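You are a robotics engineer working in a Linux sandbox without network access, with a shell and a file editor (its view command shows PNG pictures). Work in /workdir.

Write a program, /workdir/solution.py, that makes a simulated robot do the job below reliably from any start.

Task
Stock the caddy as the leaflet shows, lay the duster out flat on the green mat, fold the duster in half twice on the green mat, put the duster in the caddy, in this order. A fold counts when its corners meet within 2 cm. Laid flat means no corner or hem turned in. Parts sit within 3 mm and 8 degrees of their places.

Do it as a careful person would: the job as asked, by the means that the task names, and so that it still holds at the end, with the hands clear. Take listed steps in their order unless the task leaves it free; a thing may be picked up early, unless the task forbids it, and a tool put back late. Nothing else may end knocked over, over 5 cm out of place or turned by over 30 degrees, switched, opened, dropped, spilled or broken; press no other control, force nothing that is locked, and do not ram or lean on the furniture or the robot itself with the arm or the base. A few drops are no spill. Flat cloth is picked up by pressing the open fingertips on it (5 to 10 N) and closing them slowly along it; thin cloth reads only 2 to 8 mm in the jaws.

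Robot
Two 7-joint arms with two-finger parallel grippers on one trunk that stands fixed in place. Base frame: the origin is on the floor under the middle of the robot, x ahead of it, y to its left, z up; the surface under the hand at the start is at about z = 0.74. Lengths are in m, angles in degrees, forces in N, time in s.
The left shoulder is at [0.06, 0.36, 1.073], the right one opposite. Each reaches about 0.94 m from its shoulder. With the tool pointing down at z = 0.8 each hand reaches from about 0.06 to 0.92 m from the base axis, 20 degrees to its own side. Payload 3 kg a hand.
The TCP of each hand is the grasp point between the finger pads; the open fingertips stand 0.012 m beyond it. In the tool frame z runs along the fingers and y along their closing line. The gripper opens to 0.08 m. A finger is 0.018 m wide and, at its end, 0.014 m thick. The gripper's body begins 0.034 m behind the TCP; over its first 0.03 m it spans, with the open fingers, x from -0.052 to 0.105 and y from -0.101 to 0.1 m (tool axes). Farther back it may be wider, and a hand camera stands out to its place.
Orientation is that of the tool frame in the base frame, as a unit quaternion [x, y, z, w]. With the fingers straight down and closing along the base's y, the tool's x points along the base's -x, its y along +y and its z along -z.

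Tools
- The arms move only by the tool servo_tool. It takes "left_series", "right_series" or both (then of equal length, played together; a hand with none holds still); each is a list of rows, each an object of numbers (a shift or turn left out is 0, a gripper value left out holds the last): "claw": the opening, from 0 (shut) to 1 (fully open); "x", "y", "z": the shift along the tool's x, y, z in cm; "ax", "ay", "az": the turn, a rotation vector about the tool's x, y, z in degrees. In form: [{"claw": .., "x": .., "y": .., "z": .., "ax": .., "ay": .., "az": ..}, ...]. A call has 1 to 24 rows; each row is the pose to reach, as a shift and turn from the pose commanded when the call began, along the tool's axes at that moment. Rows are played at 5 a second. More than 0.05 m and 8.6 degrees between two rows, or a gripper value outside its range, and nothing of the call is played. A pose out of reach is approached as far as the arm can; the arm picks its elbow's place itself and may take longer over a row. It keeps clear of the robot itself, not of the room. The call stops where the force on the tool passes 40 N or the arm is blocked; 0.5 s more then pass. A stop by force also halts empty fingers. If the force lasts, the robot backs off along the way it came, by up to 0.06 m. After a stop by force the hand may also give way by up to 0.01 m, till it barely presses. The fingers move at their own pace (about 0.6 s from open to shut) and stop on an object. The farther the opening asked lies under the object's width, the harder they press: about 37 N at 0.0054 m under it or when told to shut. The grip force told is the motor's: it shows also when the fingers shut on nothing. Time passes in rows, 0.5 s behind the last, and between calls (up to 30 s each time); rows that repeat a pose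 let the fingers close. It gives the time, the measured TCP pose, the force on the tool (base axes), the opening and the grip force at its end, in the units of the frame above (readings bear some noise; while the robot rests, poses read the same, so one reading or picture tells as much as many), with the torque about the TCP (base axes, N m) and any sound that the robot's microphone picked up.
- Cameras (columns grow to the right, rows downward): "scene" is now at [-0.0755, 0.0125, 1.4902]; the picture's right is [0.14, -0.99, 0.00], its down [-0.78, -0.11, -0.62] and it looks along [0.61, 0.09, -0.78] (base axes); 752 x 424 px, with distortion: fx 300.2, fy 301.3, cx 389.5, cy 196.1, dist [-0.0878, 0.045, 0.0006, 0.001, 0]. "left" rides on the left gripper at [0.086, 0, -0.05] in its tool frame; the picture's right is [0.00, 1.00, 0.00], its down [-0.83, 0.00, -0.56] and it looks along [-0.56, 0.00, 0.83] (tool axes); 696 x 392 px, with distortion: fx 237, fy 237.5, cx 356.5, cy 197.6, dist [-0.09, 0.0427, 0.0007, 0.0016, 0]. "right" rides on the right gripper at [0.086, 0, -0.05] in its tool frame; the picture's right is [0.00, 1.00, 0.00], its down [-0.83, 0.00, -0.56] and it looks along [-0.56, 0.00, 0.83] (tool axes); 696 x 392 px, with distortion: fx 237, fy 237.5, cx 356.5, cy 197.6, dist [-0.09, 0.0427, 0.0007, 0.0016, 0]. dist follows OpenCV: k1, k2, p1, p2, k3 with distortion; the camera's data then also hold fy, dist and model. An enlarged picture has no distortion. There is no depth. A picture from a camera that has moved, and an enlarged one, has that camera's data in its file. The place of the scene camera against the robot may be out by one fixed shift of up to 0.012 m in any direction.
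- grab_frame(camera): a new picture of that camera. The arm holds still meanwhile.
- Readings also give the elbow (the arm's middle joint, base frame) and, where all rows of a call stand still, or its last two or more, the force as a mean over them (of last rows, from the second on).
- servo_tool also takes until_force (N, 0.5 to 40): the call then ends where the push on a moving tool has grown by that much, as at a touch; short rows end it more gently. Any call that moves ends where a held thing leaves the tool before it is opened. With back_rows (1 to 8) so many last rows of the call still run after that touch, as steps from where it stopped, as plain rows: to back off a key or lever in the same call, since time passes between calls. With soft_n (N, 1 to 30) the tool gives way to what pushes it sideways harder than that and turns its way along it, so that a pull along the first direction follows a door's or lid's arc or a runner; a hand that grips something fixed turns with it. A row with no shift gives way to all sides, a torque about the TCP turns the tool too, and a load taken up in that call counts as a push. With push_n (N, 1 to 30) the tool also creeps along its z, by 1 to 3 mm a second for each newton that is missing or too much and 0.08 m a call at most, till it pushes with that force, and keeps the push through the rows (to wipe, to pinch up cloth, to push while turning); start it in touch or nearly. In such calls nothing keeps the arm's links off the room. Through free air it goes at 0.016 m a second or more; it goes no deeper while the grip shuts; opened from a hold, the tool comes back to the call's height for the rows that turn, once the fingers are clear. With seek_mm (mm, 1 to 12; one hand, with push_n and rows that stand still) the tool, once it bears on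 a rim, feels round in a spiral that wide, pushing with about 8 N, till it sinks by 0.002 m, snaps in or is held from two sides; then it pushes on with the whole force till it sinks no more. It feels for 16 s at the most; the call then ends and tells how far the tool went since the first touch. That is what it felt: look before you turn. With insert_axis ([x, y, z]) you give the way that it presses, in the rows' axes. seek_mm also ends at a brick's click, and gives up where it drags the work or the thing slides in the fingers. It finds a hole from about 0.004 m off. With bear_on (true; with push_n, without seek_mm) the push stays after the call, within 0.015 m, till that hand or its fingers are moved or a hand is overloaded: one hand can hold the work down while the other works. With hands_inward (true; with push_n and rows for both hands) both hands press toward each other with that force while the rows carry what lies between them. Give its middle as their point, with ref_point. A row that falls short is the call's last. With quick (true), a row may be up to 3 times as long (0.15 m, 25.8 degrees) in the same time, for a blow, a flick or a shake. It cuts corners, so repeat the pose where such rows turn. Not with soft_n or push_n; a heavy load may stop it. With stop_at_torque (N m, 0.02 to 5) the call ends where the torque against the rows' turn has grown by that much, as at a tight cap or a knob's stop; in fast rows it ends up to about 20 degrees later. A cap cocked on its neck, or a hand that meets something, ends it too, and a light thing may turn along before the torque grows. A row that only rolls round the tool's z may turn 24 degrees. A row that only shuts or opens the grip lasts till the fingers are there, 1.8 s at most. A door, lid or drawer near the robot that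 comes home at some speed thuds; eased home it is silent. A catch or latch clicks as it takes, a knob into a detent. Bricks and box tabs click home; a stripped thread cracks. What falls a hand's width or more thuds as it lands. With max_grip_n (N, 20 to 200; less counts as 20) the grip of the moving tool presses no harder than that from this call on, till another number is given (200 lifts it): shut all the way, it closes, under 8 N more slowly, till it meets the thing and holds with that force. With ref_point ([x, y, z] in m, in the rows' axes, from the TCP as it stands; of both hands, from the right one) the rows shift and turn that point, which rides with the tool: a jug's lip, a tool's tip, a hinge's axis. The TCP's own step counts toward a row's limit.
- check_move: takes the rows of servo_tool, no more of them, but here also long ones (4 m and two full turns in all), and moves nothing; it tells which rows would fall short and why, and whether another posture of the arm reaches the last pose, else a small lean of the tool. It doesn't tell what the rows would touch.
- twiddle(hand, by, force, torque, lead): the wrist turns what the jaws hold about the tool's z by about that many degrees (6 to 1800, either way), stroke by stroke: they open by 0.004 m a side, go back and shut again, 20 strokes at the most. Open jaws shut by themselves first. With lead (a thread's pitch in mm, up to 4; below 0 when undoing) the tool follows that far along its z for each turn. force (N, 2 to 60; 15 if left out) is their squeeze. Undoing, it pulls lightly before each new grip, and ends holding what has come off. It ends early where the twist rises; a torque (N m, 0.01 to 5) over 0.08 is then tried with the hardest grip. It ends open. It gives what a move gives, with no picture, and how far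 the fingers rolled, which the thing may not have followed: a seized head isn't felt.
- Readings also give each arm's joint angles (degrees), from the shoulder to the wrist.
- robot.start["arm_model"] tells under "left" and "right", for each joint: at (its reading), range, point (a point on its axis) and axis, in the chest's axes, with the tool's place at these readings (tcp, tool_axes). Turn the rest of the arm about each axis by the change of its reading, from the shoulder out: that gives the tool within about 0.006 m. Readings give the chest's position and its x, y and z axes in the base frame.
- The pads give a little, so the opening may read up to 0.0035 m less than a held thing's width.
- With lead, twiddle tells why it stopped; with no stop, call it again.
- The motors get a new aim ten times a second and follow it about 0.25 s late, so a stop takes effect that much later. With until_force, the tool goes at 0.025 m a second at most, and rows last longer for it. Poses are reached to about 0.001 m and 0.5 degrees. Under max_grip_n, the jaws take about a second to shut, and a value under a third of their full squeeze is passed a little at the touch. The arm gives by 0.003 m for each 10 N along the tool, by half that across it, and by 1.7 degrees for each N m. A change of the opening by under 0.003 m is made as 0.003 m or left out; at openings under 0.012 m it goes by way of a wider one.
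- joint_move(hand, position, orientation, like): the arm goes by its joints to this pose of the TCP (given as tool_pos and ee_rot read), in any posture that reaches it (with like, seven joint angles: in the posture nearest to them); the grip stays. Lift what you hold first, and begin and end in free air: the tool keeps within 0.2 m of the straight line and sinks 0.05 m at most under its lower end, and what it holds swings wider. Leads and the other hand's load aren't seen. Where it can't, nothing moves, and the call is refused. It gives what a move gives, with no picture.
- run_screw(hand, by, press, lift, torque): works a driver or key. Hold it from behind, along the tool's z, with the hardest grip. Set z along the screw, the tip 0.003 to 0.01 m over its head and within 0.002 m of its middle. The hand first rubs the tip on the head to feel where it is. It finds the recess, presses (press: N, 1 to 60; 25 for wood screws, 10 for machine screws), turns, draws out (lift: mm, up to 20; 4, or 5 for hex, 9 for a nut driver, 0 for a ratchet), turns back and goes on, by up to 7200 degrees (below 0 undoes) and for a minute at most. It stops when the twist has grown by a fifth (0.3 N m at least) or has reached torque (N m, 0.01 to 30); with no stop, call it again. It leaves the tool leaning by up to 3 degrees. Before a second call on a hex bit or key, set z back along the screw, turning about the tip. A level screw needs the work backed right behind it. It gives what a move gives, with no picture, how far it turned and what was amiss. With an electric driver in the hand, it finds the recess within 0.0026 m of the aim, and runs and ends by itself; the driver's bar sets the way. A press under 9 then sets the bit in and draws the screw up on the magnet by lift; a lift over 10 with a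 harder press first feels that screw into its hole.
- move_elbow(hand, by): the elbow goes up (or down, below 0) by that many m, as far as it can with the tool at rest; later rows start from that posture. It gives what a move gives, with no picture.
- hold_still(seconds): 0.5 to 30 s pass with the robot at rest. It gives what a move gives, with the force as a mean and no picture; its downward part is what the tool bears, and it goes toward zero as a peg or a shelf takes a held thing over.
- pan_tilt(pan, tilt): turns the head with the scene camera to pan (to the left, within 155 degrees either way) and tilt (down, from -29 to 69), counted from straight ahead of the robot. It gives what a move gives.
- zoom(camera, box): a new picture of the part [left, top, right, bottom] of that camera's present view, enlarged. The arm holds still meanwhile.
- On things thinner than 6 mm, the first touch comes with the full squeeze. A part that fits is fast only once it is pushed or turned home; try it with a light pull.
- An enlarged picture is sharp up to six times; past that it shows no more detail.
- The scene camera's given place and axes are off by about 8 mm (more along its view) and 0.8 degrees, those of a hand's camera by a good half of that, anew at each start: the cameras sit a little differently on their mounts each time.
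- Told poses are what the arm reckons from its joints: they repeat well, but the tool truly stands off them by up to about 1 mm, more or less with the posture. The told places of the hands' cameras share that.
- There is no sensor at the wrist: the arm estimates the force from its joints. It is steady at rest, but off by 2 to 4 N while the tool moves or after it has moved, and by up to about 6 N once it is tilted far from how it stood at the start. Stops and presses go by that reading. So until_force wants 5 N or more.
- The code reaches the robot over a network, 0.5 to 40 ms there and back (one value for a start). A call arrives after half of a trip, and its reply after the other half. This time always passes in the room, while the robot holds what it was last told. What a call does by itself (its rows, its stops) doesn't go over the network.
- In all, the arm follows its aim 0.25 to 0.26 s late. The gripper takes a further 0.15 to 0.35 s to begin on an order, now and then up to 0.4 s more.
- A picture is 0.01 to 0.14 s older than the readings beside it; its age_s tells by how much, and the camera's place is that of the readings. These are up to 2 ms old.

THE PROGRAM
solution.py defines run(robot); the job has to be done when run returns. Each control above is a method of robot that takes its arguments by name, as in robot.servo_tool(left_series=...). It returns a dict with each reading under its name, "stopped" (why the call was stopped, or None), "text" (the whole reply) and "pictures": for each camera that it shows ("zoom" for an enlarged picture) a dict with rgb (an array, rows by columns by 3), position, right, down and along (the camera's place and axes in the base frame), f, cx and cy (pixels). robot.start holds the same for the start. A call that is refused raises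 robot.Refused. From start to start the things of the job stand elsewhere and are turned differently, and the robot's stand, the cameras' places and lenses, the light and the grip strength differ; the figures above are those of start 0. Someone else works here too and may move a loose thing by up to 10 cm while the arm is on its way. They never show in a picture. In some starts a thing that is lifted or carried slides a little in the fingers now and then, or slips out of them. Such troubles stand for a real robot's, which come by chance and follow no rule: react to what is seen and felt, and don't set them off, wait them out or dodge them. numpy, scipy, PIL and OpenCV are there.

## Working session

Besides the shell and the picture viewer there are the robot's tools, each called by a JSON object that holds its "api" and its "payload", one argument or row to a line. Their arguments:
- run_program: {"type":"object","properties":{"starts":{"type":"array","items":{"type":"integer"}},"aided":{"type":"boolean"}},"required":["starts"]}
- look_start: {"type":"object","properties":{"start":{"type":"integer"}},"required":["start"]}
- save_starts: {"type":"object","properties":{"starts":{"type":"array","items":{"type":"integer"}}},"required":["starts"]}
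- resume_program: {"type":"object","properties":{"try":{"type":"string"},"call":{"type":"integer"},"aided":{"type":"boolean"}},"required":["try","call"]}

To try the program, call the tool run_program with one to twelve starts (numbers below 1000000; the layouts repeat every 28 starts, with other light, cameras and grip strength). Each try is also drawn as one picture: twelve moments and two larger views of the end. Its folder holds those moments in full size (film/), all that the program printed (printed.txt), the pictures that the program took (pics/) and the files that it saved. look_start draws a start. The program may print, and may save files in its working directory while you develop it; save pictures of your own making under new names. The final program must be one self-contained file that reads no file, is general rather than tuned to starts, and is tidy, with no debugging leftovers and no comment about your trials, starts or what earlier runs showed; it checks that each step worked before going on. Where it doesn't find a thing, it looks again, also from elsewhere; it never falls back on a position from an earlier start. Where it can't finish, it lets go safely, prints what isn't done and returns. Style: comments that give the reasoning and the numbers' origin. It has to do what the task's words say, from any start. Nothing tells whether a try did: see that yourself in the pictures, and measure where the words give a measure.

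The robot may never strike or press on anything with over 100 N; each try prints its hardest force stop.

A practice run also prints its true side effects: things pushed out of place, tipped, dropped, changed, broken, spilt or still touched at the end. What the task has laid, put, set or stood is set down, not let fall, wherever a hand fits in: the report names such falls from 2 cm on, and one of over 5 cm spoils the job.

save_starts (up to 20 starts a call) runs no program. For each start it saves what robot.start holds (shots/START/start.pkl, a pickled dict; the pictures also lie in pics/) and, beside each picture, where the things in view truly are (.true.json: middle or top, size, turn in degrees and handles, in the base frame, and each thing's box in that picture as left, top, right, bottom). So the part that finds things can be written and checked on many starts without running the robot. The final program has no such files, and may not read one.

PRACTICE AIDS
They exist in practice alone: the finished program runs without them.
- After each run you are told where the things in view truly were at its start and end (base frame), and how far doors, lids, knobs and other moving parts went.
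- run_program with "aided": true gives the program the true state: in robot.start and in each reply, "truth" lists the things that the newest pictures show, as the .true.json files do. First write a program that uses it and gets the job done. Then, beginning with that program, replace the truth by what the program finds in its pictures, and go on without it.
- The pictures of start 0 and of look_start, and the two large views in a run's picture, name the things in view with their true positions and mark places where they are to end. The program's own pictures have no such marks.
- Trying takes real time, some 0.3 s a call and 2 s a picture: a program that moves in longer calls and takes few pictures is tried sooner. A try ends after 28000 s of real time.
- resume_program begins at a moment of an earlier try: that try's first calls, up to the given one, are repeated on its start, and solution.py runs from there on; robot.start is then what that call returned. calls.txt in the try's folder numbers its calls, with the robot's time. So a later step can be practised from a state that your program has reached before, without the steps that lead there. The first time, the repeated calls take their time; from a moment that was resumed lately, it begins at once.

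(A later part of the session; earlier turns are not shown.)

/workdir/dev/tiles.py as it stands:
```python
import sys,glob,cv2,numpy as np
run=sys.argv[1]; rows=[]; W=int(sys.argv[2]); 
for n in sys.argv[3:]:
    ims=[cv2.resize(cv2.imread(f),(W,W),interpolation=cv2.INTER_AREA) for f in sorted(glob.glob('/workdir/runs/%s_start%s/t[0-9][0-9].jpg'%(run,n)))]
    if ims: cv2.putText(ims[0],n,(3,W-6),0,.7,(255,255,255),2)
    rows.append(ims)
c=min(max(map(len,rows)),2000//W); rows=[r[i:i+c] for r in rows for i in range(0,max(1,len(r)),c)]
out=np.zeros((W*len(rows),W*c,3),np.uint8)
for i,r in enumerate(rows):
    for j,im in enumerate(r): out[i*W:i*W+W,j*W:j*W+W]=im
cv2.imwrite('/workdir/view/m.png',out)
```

```bash
cd /workdir && for s in 53 41 30; do echo == $s; grep -v "best_place\|in hand score\|truth\|measure" runs/081_start$s/log.txt | cut -c1-175 | sed 's/soundhole //; s/guitar //; s/string //' | awk '!/call .* servo_tool .*(touch|push on)/' | head -75; done
```

```text
== 53
VARIANT 1 cloth=False, scap=900, drop=["wax","humidifier","slide","tube"]
fine [0.4363 0.0183 0.74  ] 0.2786718216646574 [ 0.0004  0.0041 -0.0057  0.0057  0.0003  0.0094]
  41.7 survey  -> None 
  67.8 approach polish bottle -> [202. 351.   1.] score 0.78 up True err [0.4 1.3 0.5] tilt 0 
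  76.7 grasp polish bottle -> True 
   call 42 servo_tool | stopped in row 13 (left hand): the force on the tool changed by as much as was asked; the commanded pose now lies on the row's line, as far along as t 
  89.2 insert polish bottle -> True 
  89.2 check_seat polish bottle -> True 
  91.7 approach fret oil bottle -> [112. 456.   1.] score 0.89 up True err [ 2.1 -0.3  0.5] tilt 0 
 101.0 grasp fret oil bottle -> True 
   call 61 servo_tool | stopped in row 13 (left hand): the force on the tool changed by as much as was asked; the commanded pose now lies on the row's line, as far along as t 
 114.4 insert fret oil bottle -> True 
 114.4 check_seat fret oil bottle -> True 
 122.0 approach wax stick -> [174. 409.   0.] score 0.94 up True err [-2.6  0.4  0.2] tilt 0 
 129.7 grasp wax stick -> True 
   call 82 servo_tool | stopped in row 4 (left hand): the force on the tool changed by as much as was asked; the commanded pose now lies on the row's line, as far along as th 
        SEEK the left tool went since the first touch: [-0.0019, -0.0009, -0.0006] None
 165.8 insert wax stick -> True 
 165.8 check_seat wax stick -> True 
 173.9 approach humidifier -> [164. 477.   0.] score 0.84 up True err [-2.2  1.   0.1] tilt 0 
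 181.4 grasp humidifier -> True 
        route top 0.140
DROPPED humidifier [ 84. 440. 140.]
 198.2 insert humidifier -> False 
 209.7 survey  -> None 
 220.6 approach humidifier -> [ 94. 482.  12.] score 0.82 up False err [-0.1 -0.2  2.2] tilt 90 
 232.8 grasp humidifier -> True 
 232.8 pick_up humidifier -> True 
   call 126 servo_tool | stopped in row 5 (left hand): the force on the tool changed by as much as was asked; the commanded pose now lies on the row's line, as far along as th
 246.8 stand_up humidifier -> True 
 248.8 approach humidifier -> [143.  59.  18.] score 0.78 up False err [-0.8  3.1  4. ] tilt 90 
 263.0 grasp humidifier -> True 
 263.0 pick_up humidifier -> True 
   call 140 servo_tool | stopped in row 7 (left hand): the force on the tool changed by as much as was asked; the commanded pose now lies on the row's line, as far along as th
 273.5 stand_up humidifier -> True 
 276.3 approach humidifier -> [127. -55.  17.] score 0.75 up False err [-0.  -0.1  3.7] tilt 90 
 287.1 grasp humidifier -> True 
 287.1 pick_up humidifier -> True 
 295.9 stand_up humidifier -> False 
 310.6 survey  -> None 
 350.0 search humidifier -> None 
 355.5 approach humidifier -> [-79. -41.  14.] score 0.62 up False err [0.  0.7 3.6] tilt 90 
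 366.6 grasp humidifier -> True 
 366.6 pick_up humidifier -> True 
   call 204 servo_tool | stopped in row 17 (left hand): the force on the tool passed its limit at 41 N (the readings are from after the stop); the commanded pose is now the me
 376.8 stand_up humidifier -> False 
 391.7 survey  -> None 
 429.3 search humidifier -> None 
 435.2 approach humidifier -> [-4. 86.  2.] score 0.70 up True err [1.2 2.8 0.5] tilt 0 
 442.8 grasp humidifier -> True 
   call 261 servo_tool | stopped in row 3 (left hand): the force on the tool changed by as much as was asked; the commanded pose now lies on the row's line, as far along as th
 460.1 insert humidifier -> True 
 460.1 check_seat humidifier -> True 
 463.1 approach brass slide -> [-102.  461.   -0.] score 0.58 up True err [ 0.5  1.2 -0.1] tilt 0 
 470.4 grasp brass slide -> True 
        route top 0.120
DROPPED brass slide [ -6. 343. 120.]
 484.5 insert brass slide -> False 
 496.8 survey  -> None 
 504.2 approach brass slide -> [-37. 306.  19.] score 0.61 up False err [ 0.1 -0.1  1.5] tilt 90 
 514.0 grasp brass slide -> True 
 514.0 pick_up brass slide -> True 
   call 304 servo_tool | stopped in row 5 (left hand): the force on the tool changed by as much as was asked; the commanded pose now lies on the row's line, as far along as th
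 531.4 stand_up brass slide -> True 
 538.4 approach brass slide -> [93. 86.  2.] score 0.51 up True err [1.4 4.1 0.2] tilt 180 
 546.3 grasp brass slide -> True 
   call 322 servo_tool | stopped in row 3 (left hand): the force on the tool changed by as much as was asked; the commanded pose now lies on the row's line, as far along as th
 561.8 insert brass slide -> True 
 561.8 check_seat brass slide -> True 
 564.6 approach graphite tube -> [-49. 467.   0.] score 0.59 up True err [-1.8  2.5  0.2] tilt 0 
 571.6 grasp graphite tube -> True 
        route top 0.120
DROPPED graphite tube [ 24. 296. 119.]
 585.5 insert graphite tube -> False 
 600.7 survey  -> None 
== 41
VARIANT 7 cloth=False, scap=900, drop=["fret","humidifier","slide","tube"]
fine [0.4367 0.1194 0.74  ] 0.24084648762169347 [-0.0008  0.0006  0.0139 -0.0028 -0.0038 -0.0013]
  37.1 survey  -> None 
  65.6 approach polish bottle -> [-108.  486.    0.] score 0.70 up True err [-1.   1.2  0.4] tilt 0 
  74.3 grasp polish bottle -> True 
   call 42 servo_tool | stopped in row 13 (left hand): the force on the tool changed by as much as was asked; the commanded pose now lies on the row's line, as far along as t 
  88.3 insert polish bottle -> True 
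  88.3 check_seat polish bottle -> True 
  93.3 approach fret oil bottle -> [ 57. 447.   0.] score 0.81 up True err [0.7 1.  0.4] tilt 0 
 101.8 grasp fret oil bottle -> True 
        route top 0.120
DROPPED fret oil bottle [ 61. 388. 120.]
 116.4 insert fret oil bottle -> False 
 129.8 survey  -> None 
 145.6 approach fret oil bottle -> [ 73. 321.  18.] score 0.57 up False err [0.4 1.  1.9] tilt 90 
   call 79 servo_tool | stopped in row 6 (left hand): the force on the tool changed by as much as was asked; the commanded pose now lies on the row's line, as far along as th 
 160.0 grasp fret oil bottle -> False 
 160.0 pick_up fret oil bottle -> False 
 160.0 stand_up fret oil bottle -> False 
 174.1 survey  -> None 
 188.8 approach fret oil bottle -> [ 74. 321.  18.] score 0.59 up False err [-0.2  1.2  2. ] tilt 90 
   call 101 servo_tool | stopped in row 6 (left hand): the force on the tool changed by as much as was asked; the commanded pose now lies on the row's line, as far along as th
 202.9 grasp fret oil bottle -> False 
 202.9 pick_up fret oil bottle -> False 
 202.9 stand_up fret oil bottle -> False 
 216.2 survey  -> None 
 234.4 approach fret oil bottle -> [ 75. 321.  18.] score 0.58 up False err [1.  1.7 1.7] tilt 90 
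   call 125 servo_tool | stopped in row 6 (left hand): the force on the tool changed by as much as was asked; the commanded pose now lies on the row's line, as far along as th
 246.7 grasp fret oil bottle -> False 
 246.7 pick_up fret oil bottle -> False 
 246.7 stand_up fret oil bottle -> False 
 260.2 survey  -> None 
 274.8 approach fret oil bottle -> [ 74. 320.  18.] score 0.64 up False err [-0.5  1.   1.8] tilt 90 
   call 147 servo_tool | stopped in row 6 (left hand): the force on the tool changed by as much as was asked; the commanded pose now lies on the row's line, as far along as th
 289.1 grasp fret oil bottle -> False 
 289.1 pick_up fret oil bottle -> False 
 289.1 stand_up fret oil bottle -> False 
 302.4 survey  -> None 
 315.7 approach fret oil bottle -> [ 74. 320.  18.] score 0.59 up False err [-0.5  0.8  1.8] tilt 90 
   call 169 servo_tool | stopped in row 7 (left hand): the force on the tool changed by as much as was asked; the commanded pose now lies on the row's line, as far along as th
 330.2 grasp fret oil bottle -> False 
 330.2 pick_up fret oil bottle -> False 
 330.2 stand_up fret oil bottle -> False 
 343.5 survey  -> None 
 357.5 approach fret oil bottle -> [ 75. 320.  18.] score 0.60 up False err [0.7 0.6 2.1] tilt 90 
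   call 191 servo_tool | stopped in row 7 (left hand): the force on the tool changed by as much as was asked; the commanded pose now lies on the row's line, as far along as th
 372.0 grasp fret oil bottle -> False 
 372.0 pick_up fret oil bottle -> False 
 372.0 stand_up fret oil bottle -> False 
 385.3 survey  -> None 
 398.5 approach fret oil bottle -> [ 76. 320.  18.] score 0.57 up False err [0.2 1.3 1.8] tilt 90 
   call 213 servo_tool | stopped in row 6 (left hand): the force on the tool changed by as much as was asked; the commanded pose now lies on the row's line, as far along as th
 412.9 grasp fret oil bottle -> False 
 412.9 pick_up fret oil bottle -> False 
 412.9 stand_up fret oil bottle -> False 
 426.9 survey  -> None 
 440.6 approach fret oil bottle -> [ 77. 319.  18.] score 0.61 up False err [0.5 0.9 1.9] tilt 90 
 455.2 grasp fret oil bottle -> True 
 455.2 pick_up fret oil bottle -> True 
   call 240 servo_tool | stopped in row 7 (left hand): the force on the tool changed by as much as was asked; the commanded pose now lies on the row's line, as far along as th
 466.5 stand_up fret oil bottle -> True 
 468.1 approach fret oil bottle -> [122. 117.  15.] score 0.77 up False err [-0.2  1.9  2.2] tilt 90 
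 478.2 grasp fret oil bottle -> True 
 478.2 pick_up fret oil bottle -> True 
   call 254 servo_tool | stopped in row 7 (left hand): the force on the tool changed by as much as was asked; the commanded pose now lies on the row's line, as far along as th
 495.6 stand_up fret oil bottle -> True 
 498.8 approach fret oil bottle -> [-92. -21.   2.] score 0.74 up True err [0.6 1.2 0.2] tilt 0 
 507.0 grasp fret oil bottle -> True 
   call 272 servo_tool | stopped in row 13 (left hand): the force on the tool changed by as much as was asked; the commanded pose now lies on the row's line, as far along as t
 523.0 insert fret oil bottle -> True 
 523.0 check_seat fret oil bottle -> True 
 525.8 approach wax stick -> [183. 368.   0.] score 0.92 up True err [0.3 2.5 0.1] tilt 0 
 533.4 grasp wax stick -> True 
   call 291 servo_tool | stopped in row 13 (left hand): the force on the tool changed by as much as was asked; the commanded pose now lies on the row's line, as far along as t
 546.3 insert wax stick -> True 
== 30
VARIANT 4 cloth=False, scap=900, drop=["guitar","fret","wax","slide"]
fine [0.4374 0.1181 0.74  ] 0.10745930408121725 [ 0.0017  0.0045 -0.0116 -0.0045 -0.0086 -0.0093]
  35.6 survey  -> None 
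  65.4 approach polish bottle -> [ 54. 482.   0.] score 0.80 up True err [-0.5  1.   0.3] tilt 0 
  74.0 grasp polish bottle -> True 
        route top 0.140
DROPPED polish bottle [ 99. 411. 140.]
  86.0 insert polish bottle -> False 
  99.1 survey  -> None 
 117.3 approach polish bottle -> [133. 428.  16.] score 0.48 up False err [ 1.8 -0.4  1.2] tilt 90 
 128.6 grasp polish bottle -> True 
 128.6 pick_up polish bottle -> True 
   call 65 servo_tool | stopped in row 8 (left hand): the force on the tool changed by as much as was asked; the commanded pose now lies on the row's line, as far along as th 
 147.8 stand_up polish bottle -> True 
 151.5 approach polish bottle -> [90. 83.  2.] score 0.76 up True err [0.9 0.9 0.4] tilt 0 
 159.8 grasp polish bottle -> True 
   call 82 servo_tool | stopped in row 13 (left hand): the force on the tool changed by as much as was asked; the commanded pose now lies on the row's line, as far along as t 
 174.1 insert polish bottle -> True 
 174.1 check_seat polish bottle -> True 
 177.3 approach fret oil bottle -> [136. 467.   0.] score 0.82 up True err [ 1.6 -0.9  0.3] tilt 0 
 185.6 grasp fret oil bottle -> True 
        route top 0.120
DROPPED fret oil bottle [ 92. 434. 121.]
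 200.8 insert fret oil bottle -> False 
 212.1 survey  -> None 
 226.8 approach fret oil bottle -> [103. 424.  12.] score 0.80 up False err [1.  0.1 0.7] tilt 90 
 237.1 grasp fret oil bottle -> True 
 237.1 pick_up fret oil bottle -> True 
   call 124 servo_tool | stopped in row 7 (left hand): the force on the tool changed by as much as was asked; the commanded pose now lies on the row's line, as far along as th
 256.7 stand_up fret oil bottle -> True 
 262.0 approach fret oil bottle -> [95. 86.  2.] score 0.74 up True err [2.  1.9 0.1] tilt 0 
 270.0 grasp fret oil bottle -> True 
   call 141 servo_tool | stopped in row 13 (left hand): the force on the tool changed by as much as was asked; the commanded pose now lies on the row's line, as far along as t
 283.4 insert fret oil bottle -> True 
 283.4 check_seat fret oil bottle -> True 
 286.6 approach wax stick -> [180. 303.  -0.] score 0.95 up True err [ 1.5  1.2 -0.1] tilt 0 
 294.1 grasp wax stick -> True 
   call 160 servo_tool | stopped in row 13 (left hand): the force on the tool changed by as much as was asked; the commanded pose now lies on the row's line, as far along as t
 307.1 insert wax stick -> True 
 307.1 check_seat wax stick -> True 
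 311.0 approach humidifier -> [221. 418.   0.] score 0.94 up True err [1.5 1.8 0.2] tilt 0 
 318.6 grasp humidifier -> True 
   call 179 servo_tool | stopped in row 13 (left hand): the force on the tool changed by as much as was asked; the commanded pose now lies on the row's line, as far along as t
 332.4 insert humidifier -> True 
 332.4 check_seat humidifier -> True 
 335.1 approach brass slide -> [-95. 458.   0.] score 0.79 up True err [0.4 0.7 0.1] tilt 0 
 342.1 grasp brass slide -> True 
        route top 0.120
DROPPED brass slide [ -3. 326. 120.]
 357.9 insert brass slide -> False 
 376.1 survey  -> None 
 384.1 approach brass slide -> [  0. 339.  19.] score 0.91 up False err [ 1.5 -0.1  1. ] tilt 90 
 394.3 grasp brass slide -> True 
 394.3 pick_up brass slide -> True 
   call 221 servo_tool | stopped in row 7 (left hand): the force on the tool changed by as much as was asked; the commanded pose now lies on the row's line, as far along as th
 406.4 stand_up brass slide -> True 
 410.9 approach brass slide -> [65. 67. 15.] score 0.96 up False err [1.1 1.2 0.6] tilt 90 
 422.9 grasp brass slide -> True 
 422.9 pick_up brass slide -> True 
   call 238 servo_tool | stopped in row 4 (left hand): the force on the tool changed by as much as was asked; the commanded pose now lies on the row's line, as far along as th
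 438.0 stand_up brass slide -> True 
 445.2 approach brass slide -> [93. 85.  2.] score 0.49 up True err [0.1 1.  0.1] tilt 180 
 452.3 grasp brass slide -> True 
   call 256 servo_tool | stopped in row 4 (left hand): the force on the tool changed by as much as was asked; the commanded pose now lies on the row's line, as far along as th
 468.4 insert brass slide -> True 
 468.4 check_seat brass slide -> True 
 472.1 approach graphite tube -> [-144.  424.    0.] score 0.55 up True err [1.1 1.9 0.1] tilt 0 
 480.0 grasp graphite tube -> True 
   call 276 servo_tool | stopped in row 13 (left hand): the force on the tool changed by as much as was asked; the commanded pose now lies on the row's line, as far along as t
 494.2 insert graphite tube -> True 
 494.2 check_seat graphite tube -> True 
STOCKED t 494
second [0.4374 0.1181 0.74  ] 0.10745930408121725 [ 0.0023  0.0014 -0.0044 -0.0043 -0.0059  0.0012]
real 788
```

```bash
cd /workdir && for d in runs/081_start*; do grep -A8 "RESULT TRIAL\|RESULT TRAY" $d/log.txt | grep "TRIAL\|TRAY\|pinch\|let go" | awk '/TRIAL|TRAY/{printf "\n%s %s %s %s: ", $2,$3,$4,$5} /pinch/{printf " w=%s z=%s",$5,$7} /let go/{printf " lg=%s",$4}' | head -5; echo " $d"; done 2>/dev/null | grep -v "^ runs"; echo; sed -n '/approach string wax/,/check_seat string wax/p' runs/081_start53/log.txt | cut -c1-220; grep -v "servo_tool" runs/081_start53/log.txt | sed -n '/DROPPED graphite/,$p' | cut -c1-150 | head -40;  grep -v "servo_tool\|best_place" runs/081_start41/log.txt | sed -n '/check_seat string wax/,$p' | cut -c1-150 | head -60
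```

```text
TRIAL 1 0.034 4:  w=7.2 z=20.4 lg=3.8,
TRIAL 1 -0.03 0:  w=9.1 z=17.0 lg=8.7,
TRIAL 2 0.034 4:  w=3.0 z=21.9 lg=3.0,
TRIAL 1 0.034 1.5:  w=8.7 z=17.0 lg=8.4,

TRIAL 2 0.034 4:  w=8.1 z=16.5 lg=3.7,
TRIAL 1 0.034 4:  w=11.8 z=16.7 lg=4.3,
TRIAL 1 -0.03 0:  w=1.9 z=20.5 lg=1.9,
TRIAL 2 0.034 1.5:  w=8.1 z=20.2 lg=5.3,

TRIAL 1 0.034 1.5:  w=8.4 z=16.6 lg=3.2,
TRIAL 2 0.034 1.5:  w=2.8 z=16.8 lg=2.8,
TRIAL 1 0.034 4:  w=8.6 z=16.6 lg=3.2,
TRIAL 2 0.034 4:  w=3.2 z=16.6 lg=3.2,

TRIAL 1 0.034 1.5:  w=8.3 z=17.3 lg=3.0,
TRIAL 2 0.034 1.5:  w=2.5 z=16.5 lg=2.5,
TRIAL 1 0.034 4:  w=2.5 z=16.5 lg=2.5,
TRIAL 2 0.034 4:  w=3.0 z=16.9 lg=3.0,

TRIAL 1 -0.03 0:  w=0.0 z=16.7 lg=0.0,
TRIAL 1 0.034 1.5:  w=8.5 z=16.3 lg=3.3,
TRIAL 2 0.034 1.5:  w=8.9 z=16.2 lg=3.3,
TRIAL 1 0.034 4:  w=2.6 z=16.9 lg=2.2,

 122.0 approach string wax stick -> [174. 409.   0.] score 0.94 up True err [-2.6  0.4  0.2] tilt 0 
 129.7 grasp string wax stick -> True 
        in hand score 0.88 moved [-0.1  1.6  0.2] turned 0.2
 139.2 measure string wax stick -> True foot-hole [ 1.9  2.4 29.4] tilt 0.4 grip -0.3 err [-0.4  4.6  0.4] tilt 1
        in hand score 1.00 moved [ 0.1 -1.1  0.4] turned 0.5
 140.9 measure string wax stick -> True foot-hole [ 0.5 -2.   8. ] tilt 0.5 grip -0.6 err [0.  3.1 1. ] tilt 0
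   call 82 servo_tool | stopped in row 4 (left hand): the force on the tool changed by as much as was asked; the commanded pose now lies on the row's line, as far along as th [('left', [111.0, 314.0, 88.0], [0.0, -1.0, -
        SEEK the left tool went since the first touch: [-0.0019, -0.0009, -0.0006] None
 165.8 insert string wax stick -> True 
 165.8 check_seat string wax stick -> True 
DROPPED graphite tube [ 24. 296. 119.]
 585.5 insert graphite tube -> False 
 600.7 best_place graphite tube -> [ 31. 208.  14.] score 0.33 up False err [  2.3 -42.2   2.9] tilt 90 
 600.7 survey  -> None 
 609.4 best_place graphite tube -> None 
 609.4 best_place graphite tube -> [ 31. 207.  19.] score 0.37 up False err [  2.  -42.4   7.1] tilt 90 
 609.4 approach graphite tube -> [ 31. 207.  19.] score 0.37 up False err [  2.  -42.4   7.1] tilt 90 
 624.0 grasp graphite tube -> False 
 624.0 pick_up graphite tube -> False 
 624.0 stand_up graphite tube -> False 
 637.4 best_place graphite tube -> [ 77. 259.  18.] score 0.42 up False err [ 22.9 -20.4   2. ] tilt 90 
 637.4 survey  -> None 
 647.4 best_place graphite tube -> None 
 647.4 best_place graphite tube -> [ 32. 208.  17.] score 0.49 up False err [  2.9 -41.5   6.6] tilt 90 
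 652.3 best_place graphite tube -> None 
 652.3 best_place graphite tube -> [ 32. 207.  19.] score 0.37 up False err [  2.7 -42.9   7.2] tilt 90 
 652.3 approach graphite tube -> [ 32. 207.  19.] score 0.37 up False err [  2.7 -42.9   7.2] tilt 90 
 665.0 grasp graphite tube -> False 
 665.0 pick_up graphite tube -> False 
 665.0 stand_up graphite tube -> False 
 679.7 best_place graphite tube -> [ 77. 259.  17.] score 0.40 up False err [ 23.1 -20.3   1.4] tilt 90 
 679.7 survey  -> None 
 687.9 best_place graphite tube -> None 
 687.9 best_place graphite tube -> [ 32. 209.  18.] score 0.46 up False err [  3.  -41.3   6.9] tilt 90 
 692.7 best_place graphite tube -> None 
 692.7 best_place graphite tube -> [ 31. 208.  19.] score 0.37 up False err [  2.  -42.1   6.8] tilt 90 
 692.7 approach graphite tube -> [ 31. 208.  19.] score 0.37 up False err [  2.  -42.1   6.8] tilt 90 
 705.7 grasp graphite tube -> False 
 705.7 pick_up graphite tube -> False 
 705.7 stand_up graphite tube -> False 
 719.1 best_place graphite tube -> [ 77. 257.  17.] score 0.40 up False err [ 23.  -21.7   1.6] tilt 90 
 719.1 survey  -> None 
 729.9 best_place graphite tube -> None 
 729.9 best_place graphite tube -> [ 31. 208.  17.] score 0.45 up False err [  2.8 -41.9   6.7] tilt 90 
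 734.6 best_place graphite tube -> None 
 734.6 best_place graphite tube -> [ 27. 207.  19.] score 0.39 up False err [  0.2 -42.9   7.1] tilt 90 
 734.6 approach graphite tube -> [ 27. 207.  19.] score 0.39 up False err [  0.2 -42.9   7.1] tilt 90 
 749.5 grasp graphite tube -> False 
 749.5 pick_up graphite tube -> False 
 749.5 stand_up graphite tube -> False 
 546.3 check_seat string wax stick -> True 
 548.8 approach soundhole humidifier -> [-43. 465.   0.] score 0.90 up True err [-0.7  2.3  0.3] tilt 0 
 556.8 grasp soundhole humidifier -> True 
        route top 0.140
DROPPED soundhole humidifier [ 16. 338. 140.]
 571.3 insert soundhole humidifier -> False 
 589.5 survey  -> None 
 600.8 approach soundhole humidifier -> [ 12. 343.  18.] score 0.54 up False err [-0.3  0.4  4. ] tilt 90 
 612.6 grasp soundhole humidifier -> True 
 612.6 pick_up soundhole humidifier -> True 
 624.6 stand_up soundhole humidifier -> True 
 629.8 approach soundhole humidifier -> [118. 107.  17.] score 0.79 up False err [0.9 2.2 3.4] tilt 90 
 640.1 grasp soundhole humidifier -> True 
 640.1 pick_up soundhole humidifier -> True 
 657.3 stand_up soundhole humidifier -> True 
 659.0 approach soundhole humidifier -> [ -6. -20.   2.] score 0.78 up True err [1.1 2.2 0.4] tilt 0 
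 666.8 grasp soundhole humidifier -> True 
        in hand score 1.00 moved [0.1 0.9 0. ] turned 0.3
 671.8 measure soundhole humidifier -> True foot-hole [ 1.3  0.1 30. ] tilt 0.7 grip -0.5 err [-1.   1.3  1. ] tilt 1
        in hand score 1.00 moved [0.1 0.5 0. ] turned 0.3
 673.5 measure soundhole humidifier -> True foot-hole [-0.1 -0.5  6.7] tilt 0.1 grip -0.5 err [-0.9  2.3  0.7] tilt 0
 681.3 insert soundhole humidifier -> True 
 681.3 check_seat soundhole humidifier -> True 
 684.3 approach brass slide -> [-152.  382.    0.] score 0.63 up True err [0.8 2.5 0.3] tilt 0 
 691.6 grasp brass slide -> True 
        route top 0.120
DROPPED brass slide [-90. 347. 120.]
 705.7 insert brass slide -> False 
 720.3 survey  -> None 
 728.2 approach brass slide -> [ 72. 298.  19.] score 0.69 up False err [0.6 1.7 0.8] tilt 90 
 742.3 grasp brass slide -> True 
 742.3 pick_up brass slide -> True 
 760.4 stand_up brass slide -> True 
 762.3 approach brass slide -> [ -3. -19.   2.] score 0.38 up True err [ 0.8  3.  -0.3] tilt 0 
 769.9 grasp brass slide -> True 
        in hand score 0.86 moved [-0.6  2.5 -3. ] turned 0.2
 774.4 measure brass slide -> True foot-hole [ 1.5  0.1 26.5] tilt 0.4 grip 2.6 err [-1.2  4.2 -3.5] tilt 1
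        in hand score 0.97 moved [0.2 0.1 0.1] turned 0.1
 776.3 measure brass slide -> True foot-hole [0.4 0.3 7.1] tilt 0.3 grip 2.5 err [-0.6  4.4 -2.9] tilt 0
        SEEK the left tool went since the first touch: [0.0003, -0.0022, -0.0177] stopped in row 2 (left hand): it sank and bears again, or is held fr
        in hand score 0.73 moved [-0.3  0.3  0.2] turned 0.1
 794.3 measure brass slide -> False foot-hole [-0.3  0.   7.9] tilt 0.3 grip 0.1 err [-1.3  3.5 -1.1] tilt 1
 802.7 insert brass slide -> True 
 802.7 check_seat brass slide -> True 
 806.7 approach graphite tube -> [185. 280.   0.] score 0.63 up True err [0.7 2.3 0.2] tilt 0 
 813.4 grasp graphite tube -> True 
        route top 0.120
DROPPED graphite tube [141. 223. 121.]
 826.9 insert graphite tube -> False 
 838.4 survey  -> None 
 875.4 search graphite tube -> None 
 896.8 approach graphite tube -> None 
 917.2 survey  -> None 
 951.9 search graphite tube -> None 
STOCKING FAILED time cap
second [0.4367 0.1194 0.74  ] 0.24084648762169347 [-0.0016  0.0044 -0.0091 -0.0003  0.009   0.0014]
real 1483
```

```bash
cd /workdir && python3 dev/tiles.py 081 130 28 34 42 44; for s in 28 34 42 44; do echo == $s; grep "LOOK\|take \|smooth\|iron\|unroll\|peel\|draw_onto\|FLAT\|no reach" runs/081_start$s/log.txt | sed 's/call [0-9]* //; s/real.*//; s/\[(.left.*//; s/\[(.right.*//; s/mid \[[^]]*\] //' | tr '\n' ' ' | sed 's/  */ /g; s/\([0-9]*\.[0-9] LOOK\)/\n\1/g' | cut -c1-150; echo; done
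```

```text
== 28
 
77.2 LOOK area 0.327 sides [202. 174. 169. 77.] short [19. 37. 13. 9.] 105.5 take False 
108.2 LOOK area 0.331 sides [197. 168. 172. 83.] short [18. 32. 11. 9.] 126.0 take False 
128.7 LOOK area 0.336 sides [196. 167. 176. 83.] short [17. 30. 10. 9.] 157.1 take True 
177.1 LOOK area 0.469 sides [120. 218. 169. 319.] short [19. 19. 28. 9.] 219.4 take False 
230.0 LOOK area 0.457 sides [119. 236. 141. 293.] short [20. 21. 42. 1.] 260.3 take True 
311.7 LOOK area 0.483 sides [168. 350. 229. 166.] short [108. 7. 14. 15.] peel 
336.8 LOOK area 0.489 sides [166. 352. 229. 172.] short [108. 8. 16. 13.] 389.6 take True 
421.4 LOOK area 0.922 sides [227. 257. 255. 228.] short [ 0. 6. 7. 15.] smooth no reach 
485.2 LOOK area 0.913 sides [231. 246. 256. 227.] short [ 1. 7. 9. 14.] 521.8 take True 
553.1 LOOK area 0.987 sides [256. 247. 244. 249.] short [ 5. 0. 11. 2.] smooth 
647.1 LOOK area 0.993 sides [253. 248. 248. 248.] short [3. 0. 5. 2.] 680.4 take True 
708.8 LOOK area 1.004 sides [250. 252. 253. 247.] short [3. 4. 2. 9.] smooth 
735.4 LOOK area 1.005 sides [249. 252. 254. 247.] short [3. 4. 1. 4.] iron 
800.6 LOOK area 1.018 sides [249. 251. 253. 253.] short [1. 3. 1. 2.] FLAT 324 830.4 take False 
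841.5 LOOK area 0.990 sides [237. 253. 253. 252.] short [0. 4. 2. 3.] 

== 34
 
83.6 LOOK area 0.326 sides [238. 127. 119. 153.] short [29. 12. 19. 15.] 101.2 take True 
122.6 LOOK area 0.350 sides [ 91. 205. 105. 270.] short [17. 10. 20. 7.] 156.3 take True 
187.4 LOOK area 0.584 sides [253. 241. 232. 76.] short [ 6. 3. 17. 16.] 224.7 take True 
243.8 LOOK area 0.559 sides [225. 230. 244. 103.] short [ 4. 1. 12. 35.] 292.3 take True 
326.1 LOOK area 0.795 sides [153. 258. 235. 263.] short [14. 6. 5. 2.] 376.7 take False 
389.2 LOOK area 0.774 sides [164. 256. 220. 263.] short [15. 2. 4. 9.] 440.6 take True 
470.9 LOOK area 0.887 sides [230. 258. 215. 251.] short [10. 10. 3. 5.] smooth 
566.4 LOOK area 1.018 sides [244. 251. 259. 259.] short [6. 1. 7. 6.] smooth 
588.9 LOOK area 1.021 sides [246. 252. 258. 258.] short [7. 1. 7. 6.] draw_onto_mat 
599.8 LOOK area 1.029 sides [251. 255. 258. 255.] short [9. 0. 9. 5.] iron 
640.8 LOOK area 1.038 sides [251. 254. 258. 256.] short [6. 1. 1. 3.] 674.8 take True 
704.7 LOOK area 0.962 sides [234. 232. 255. 262.] short [13. 7. 14. 3.] smooth 
818.0 LOOK area 0.972 sides [234. 237. 256. 261.] short [12. 7. 8. 5.] 

== 42
 
102.5 LOOK area 0.377 sides [228. 119. 170. 160.] short [25. 20. 27. 34.] 117.0 take True 
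138.7 LOOK area 0.529 sides [175. 249. 215. 296.] short [34. 20. 64. 1.] 173.8 take True 
210.8 LOOK area 0.533 sides [292. 217. 241. 326.] short [ 6. 53. 31. 77.] peel 
223.6 LOOK area 0.451 sides [157. 348. 179. 135.] short [33. 4. 26. 18.] 270.5 take True 
295.5 LOOK area 0.480 sides [252. 16. 199. 362.] short [22. 0. 9. 6.] 328.4 take False 
341.9 LOOK area 0.493 sides [233. 250. 240. 243.] short [ 1. 4. 11. 169.] 380.1 take True 
414.1 LOOK area 0.488 sides [299. 117. 478. 224.] short [ 5. 51. 166. 16.] peel 
429.0 LOOK area 0.431 sides [150. 365. 228. 75.] short [16. 13. 37. 8.] 474.8 take False 
487.9 LOOK area 0.391 sides [120. 350. 219. 98.] short [15. 10. 44. 14.] 533.8 take True 
561.7 LOOK area 0.372 sides [169. 126. 108. 273.] short [ 5. 6. 27. 3.] 589.0 take True 
613.1 LOOK area 0.530 sides [257. 128. 175. 302.] short [27. 2. 42. 13.] 651.0 take True 
684.8 LOOK area 0.644 sides [285. 877. 471. 311.] short [ 9. 35. 513. 49.] 727.8 take True 
752.5 LOOK area 0.911 sides [220. 258. 233. 246.] short [1. 3. 1. 2.] smooth 
853.7 LOOK area 0.997 sides [261. 245. 245. 253.] short [ 2. 10. 2. 5.] smooth 
904.5 LOOK area 0.997 sides [262. 245. 244. 252.] short [ 1. 10. 1. 5.] 

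== 44
 
86.9 LOOK area 0.308 sides [190. 161. 154. 101.] short [24. 35. 12. 12.] 117.0 take True 
137.1 LOOK area 0.519 sides [214. 155. 288. 165.] short [24. 39. 29. 7.] 177.2 take True 
207.2 LOOK area 0.518 sides [340. 252. 210. 290.] short [ 4. 92. 29. 54.] peel 
217.2 LOOK area 0.455 sides [172. 321. 170. 119.] short [27. 7. 7. 23.] 274.2 take True 
305.6 LOOK area 0.349 sides [188. 79. 136. 287.] short [15. 7. 16. 1.] 357.6 take True 
391.1 LOOK area 0.324 sides [ 85. 317. 249. 62.] short [18. 4. 55. 10.] 403.5 take True 
424.4 LOOK area 0.528 sides [193. 267. 155. 296.] short [11. 56. 19. 38.] 456.9 take True 
484.8 LOOK area 0.592 sides [ 99. 223. 372. 199.] short [23. 0. 18. 22.] 536.1 take True 
566.9 LOOK area 0.987 sides [255. 246. 246. 252.] short [15. 17. 7. 5.] smooth 
671.5 LOOK area 0.994 sides [254. 249. 246. 250.] short [12. 6. 2. 4.] smooth 
701.7 LOOK area 0.991 sides [254. 247. 245. 250.] short [12. 5. 1. 5.] 
```

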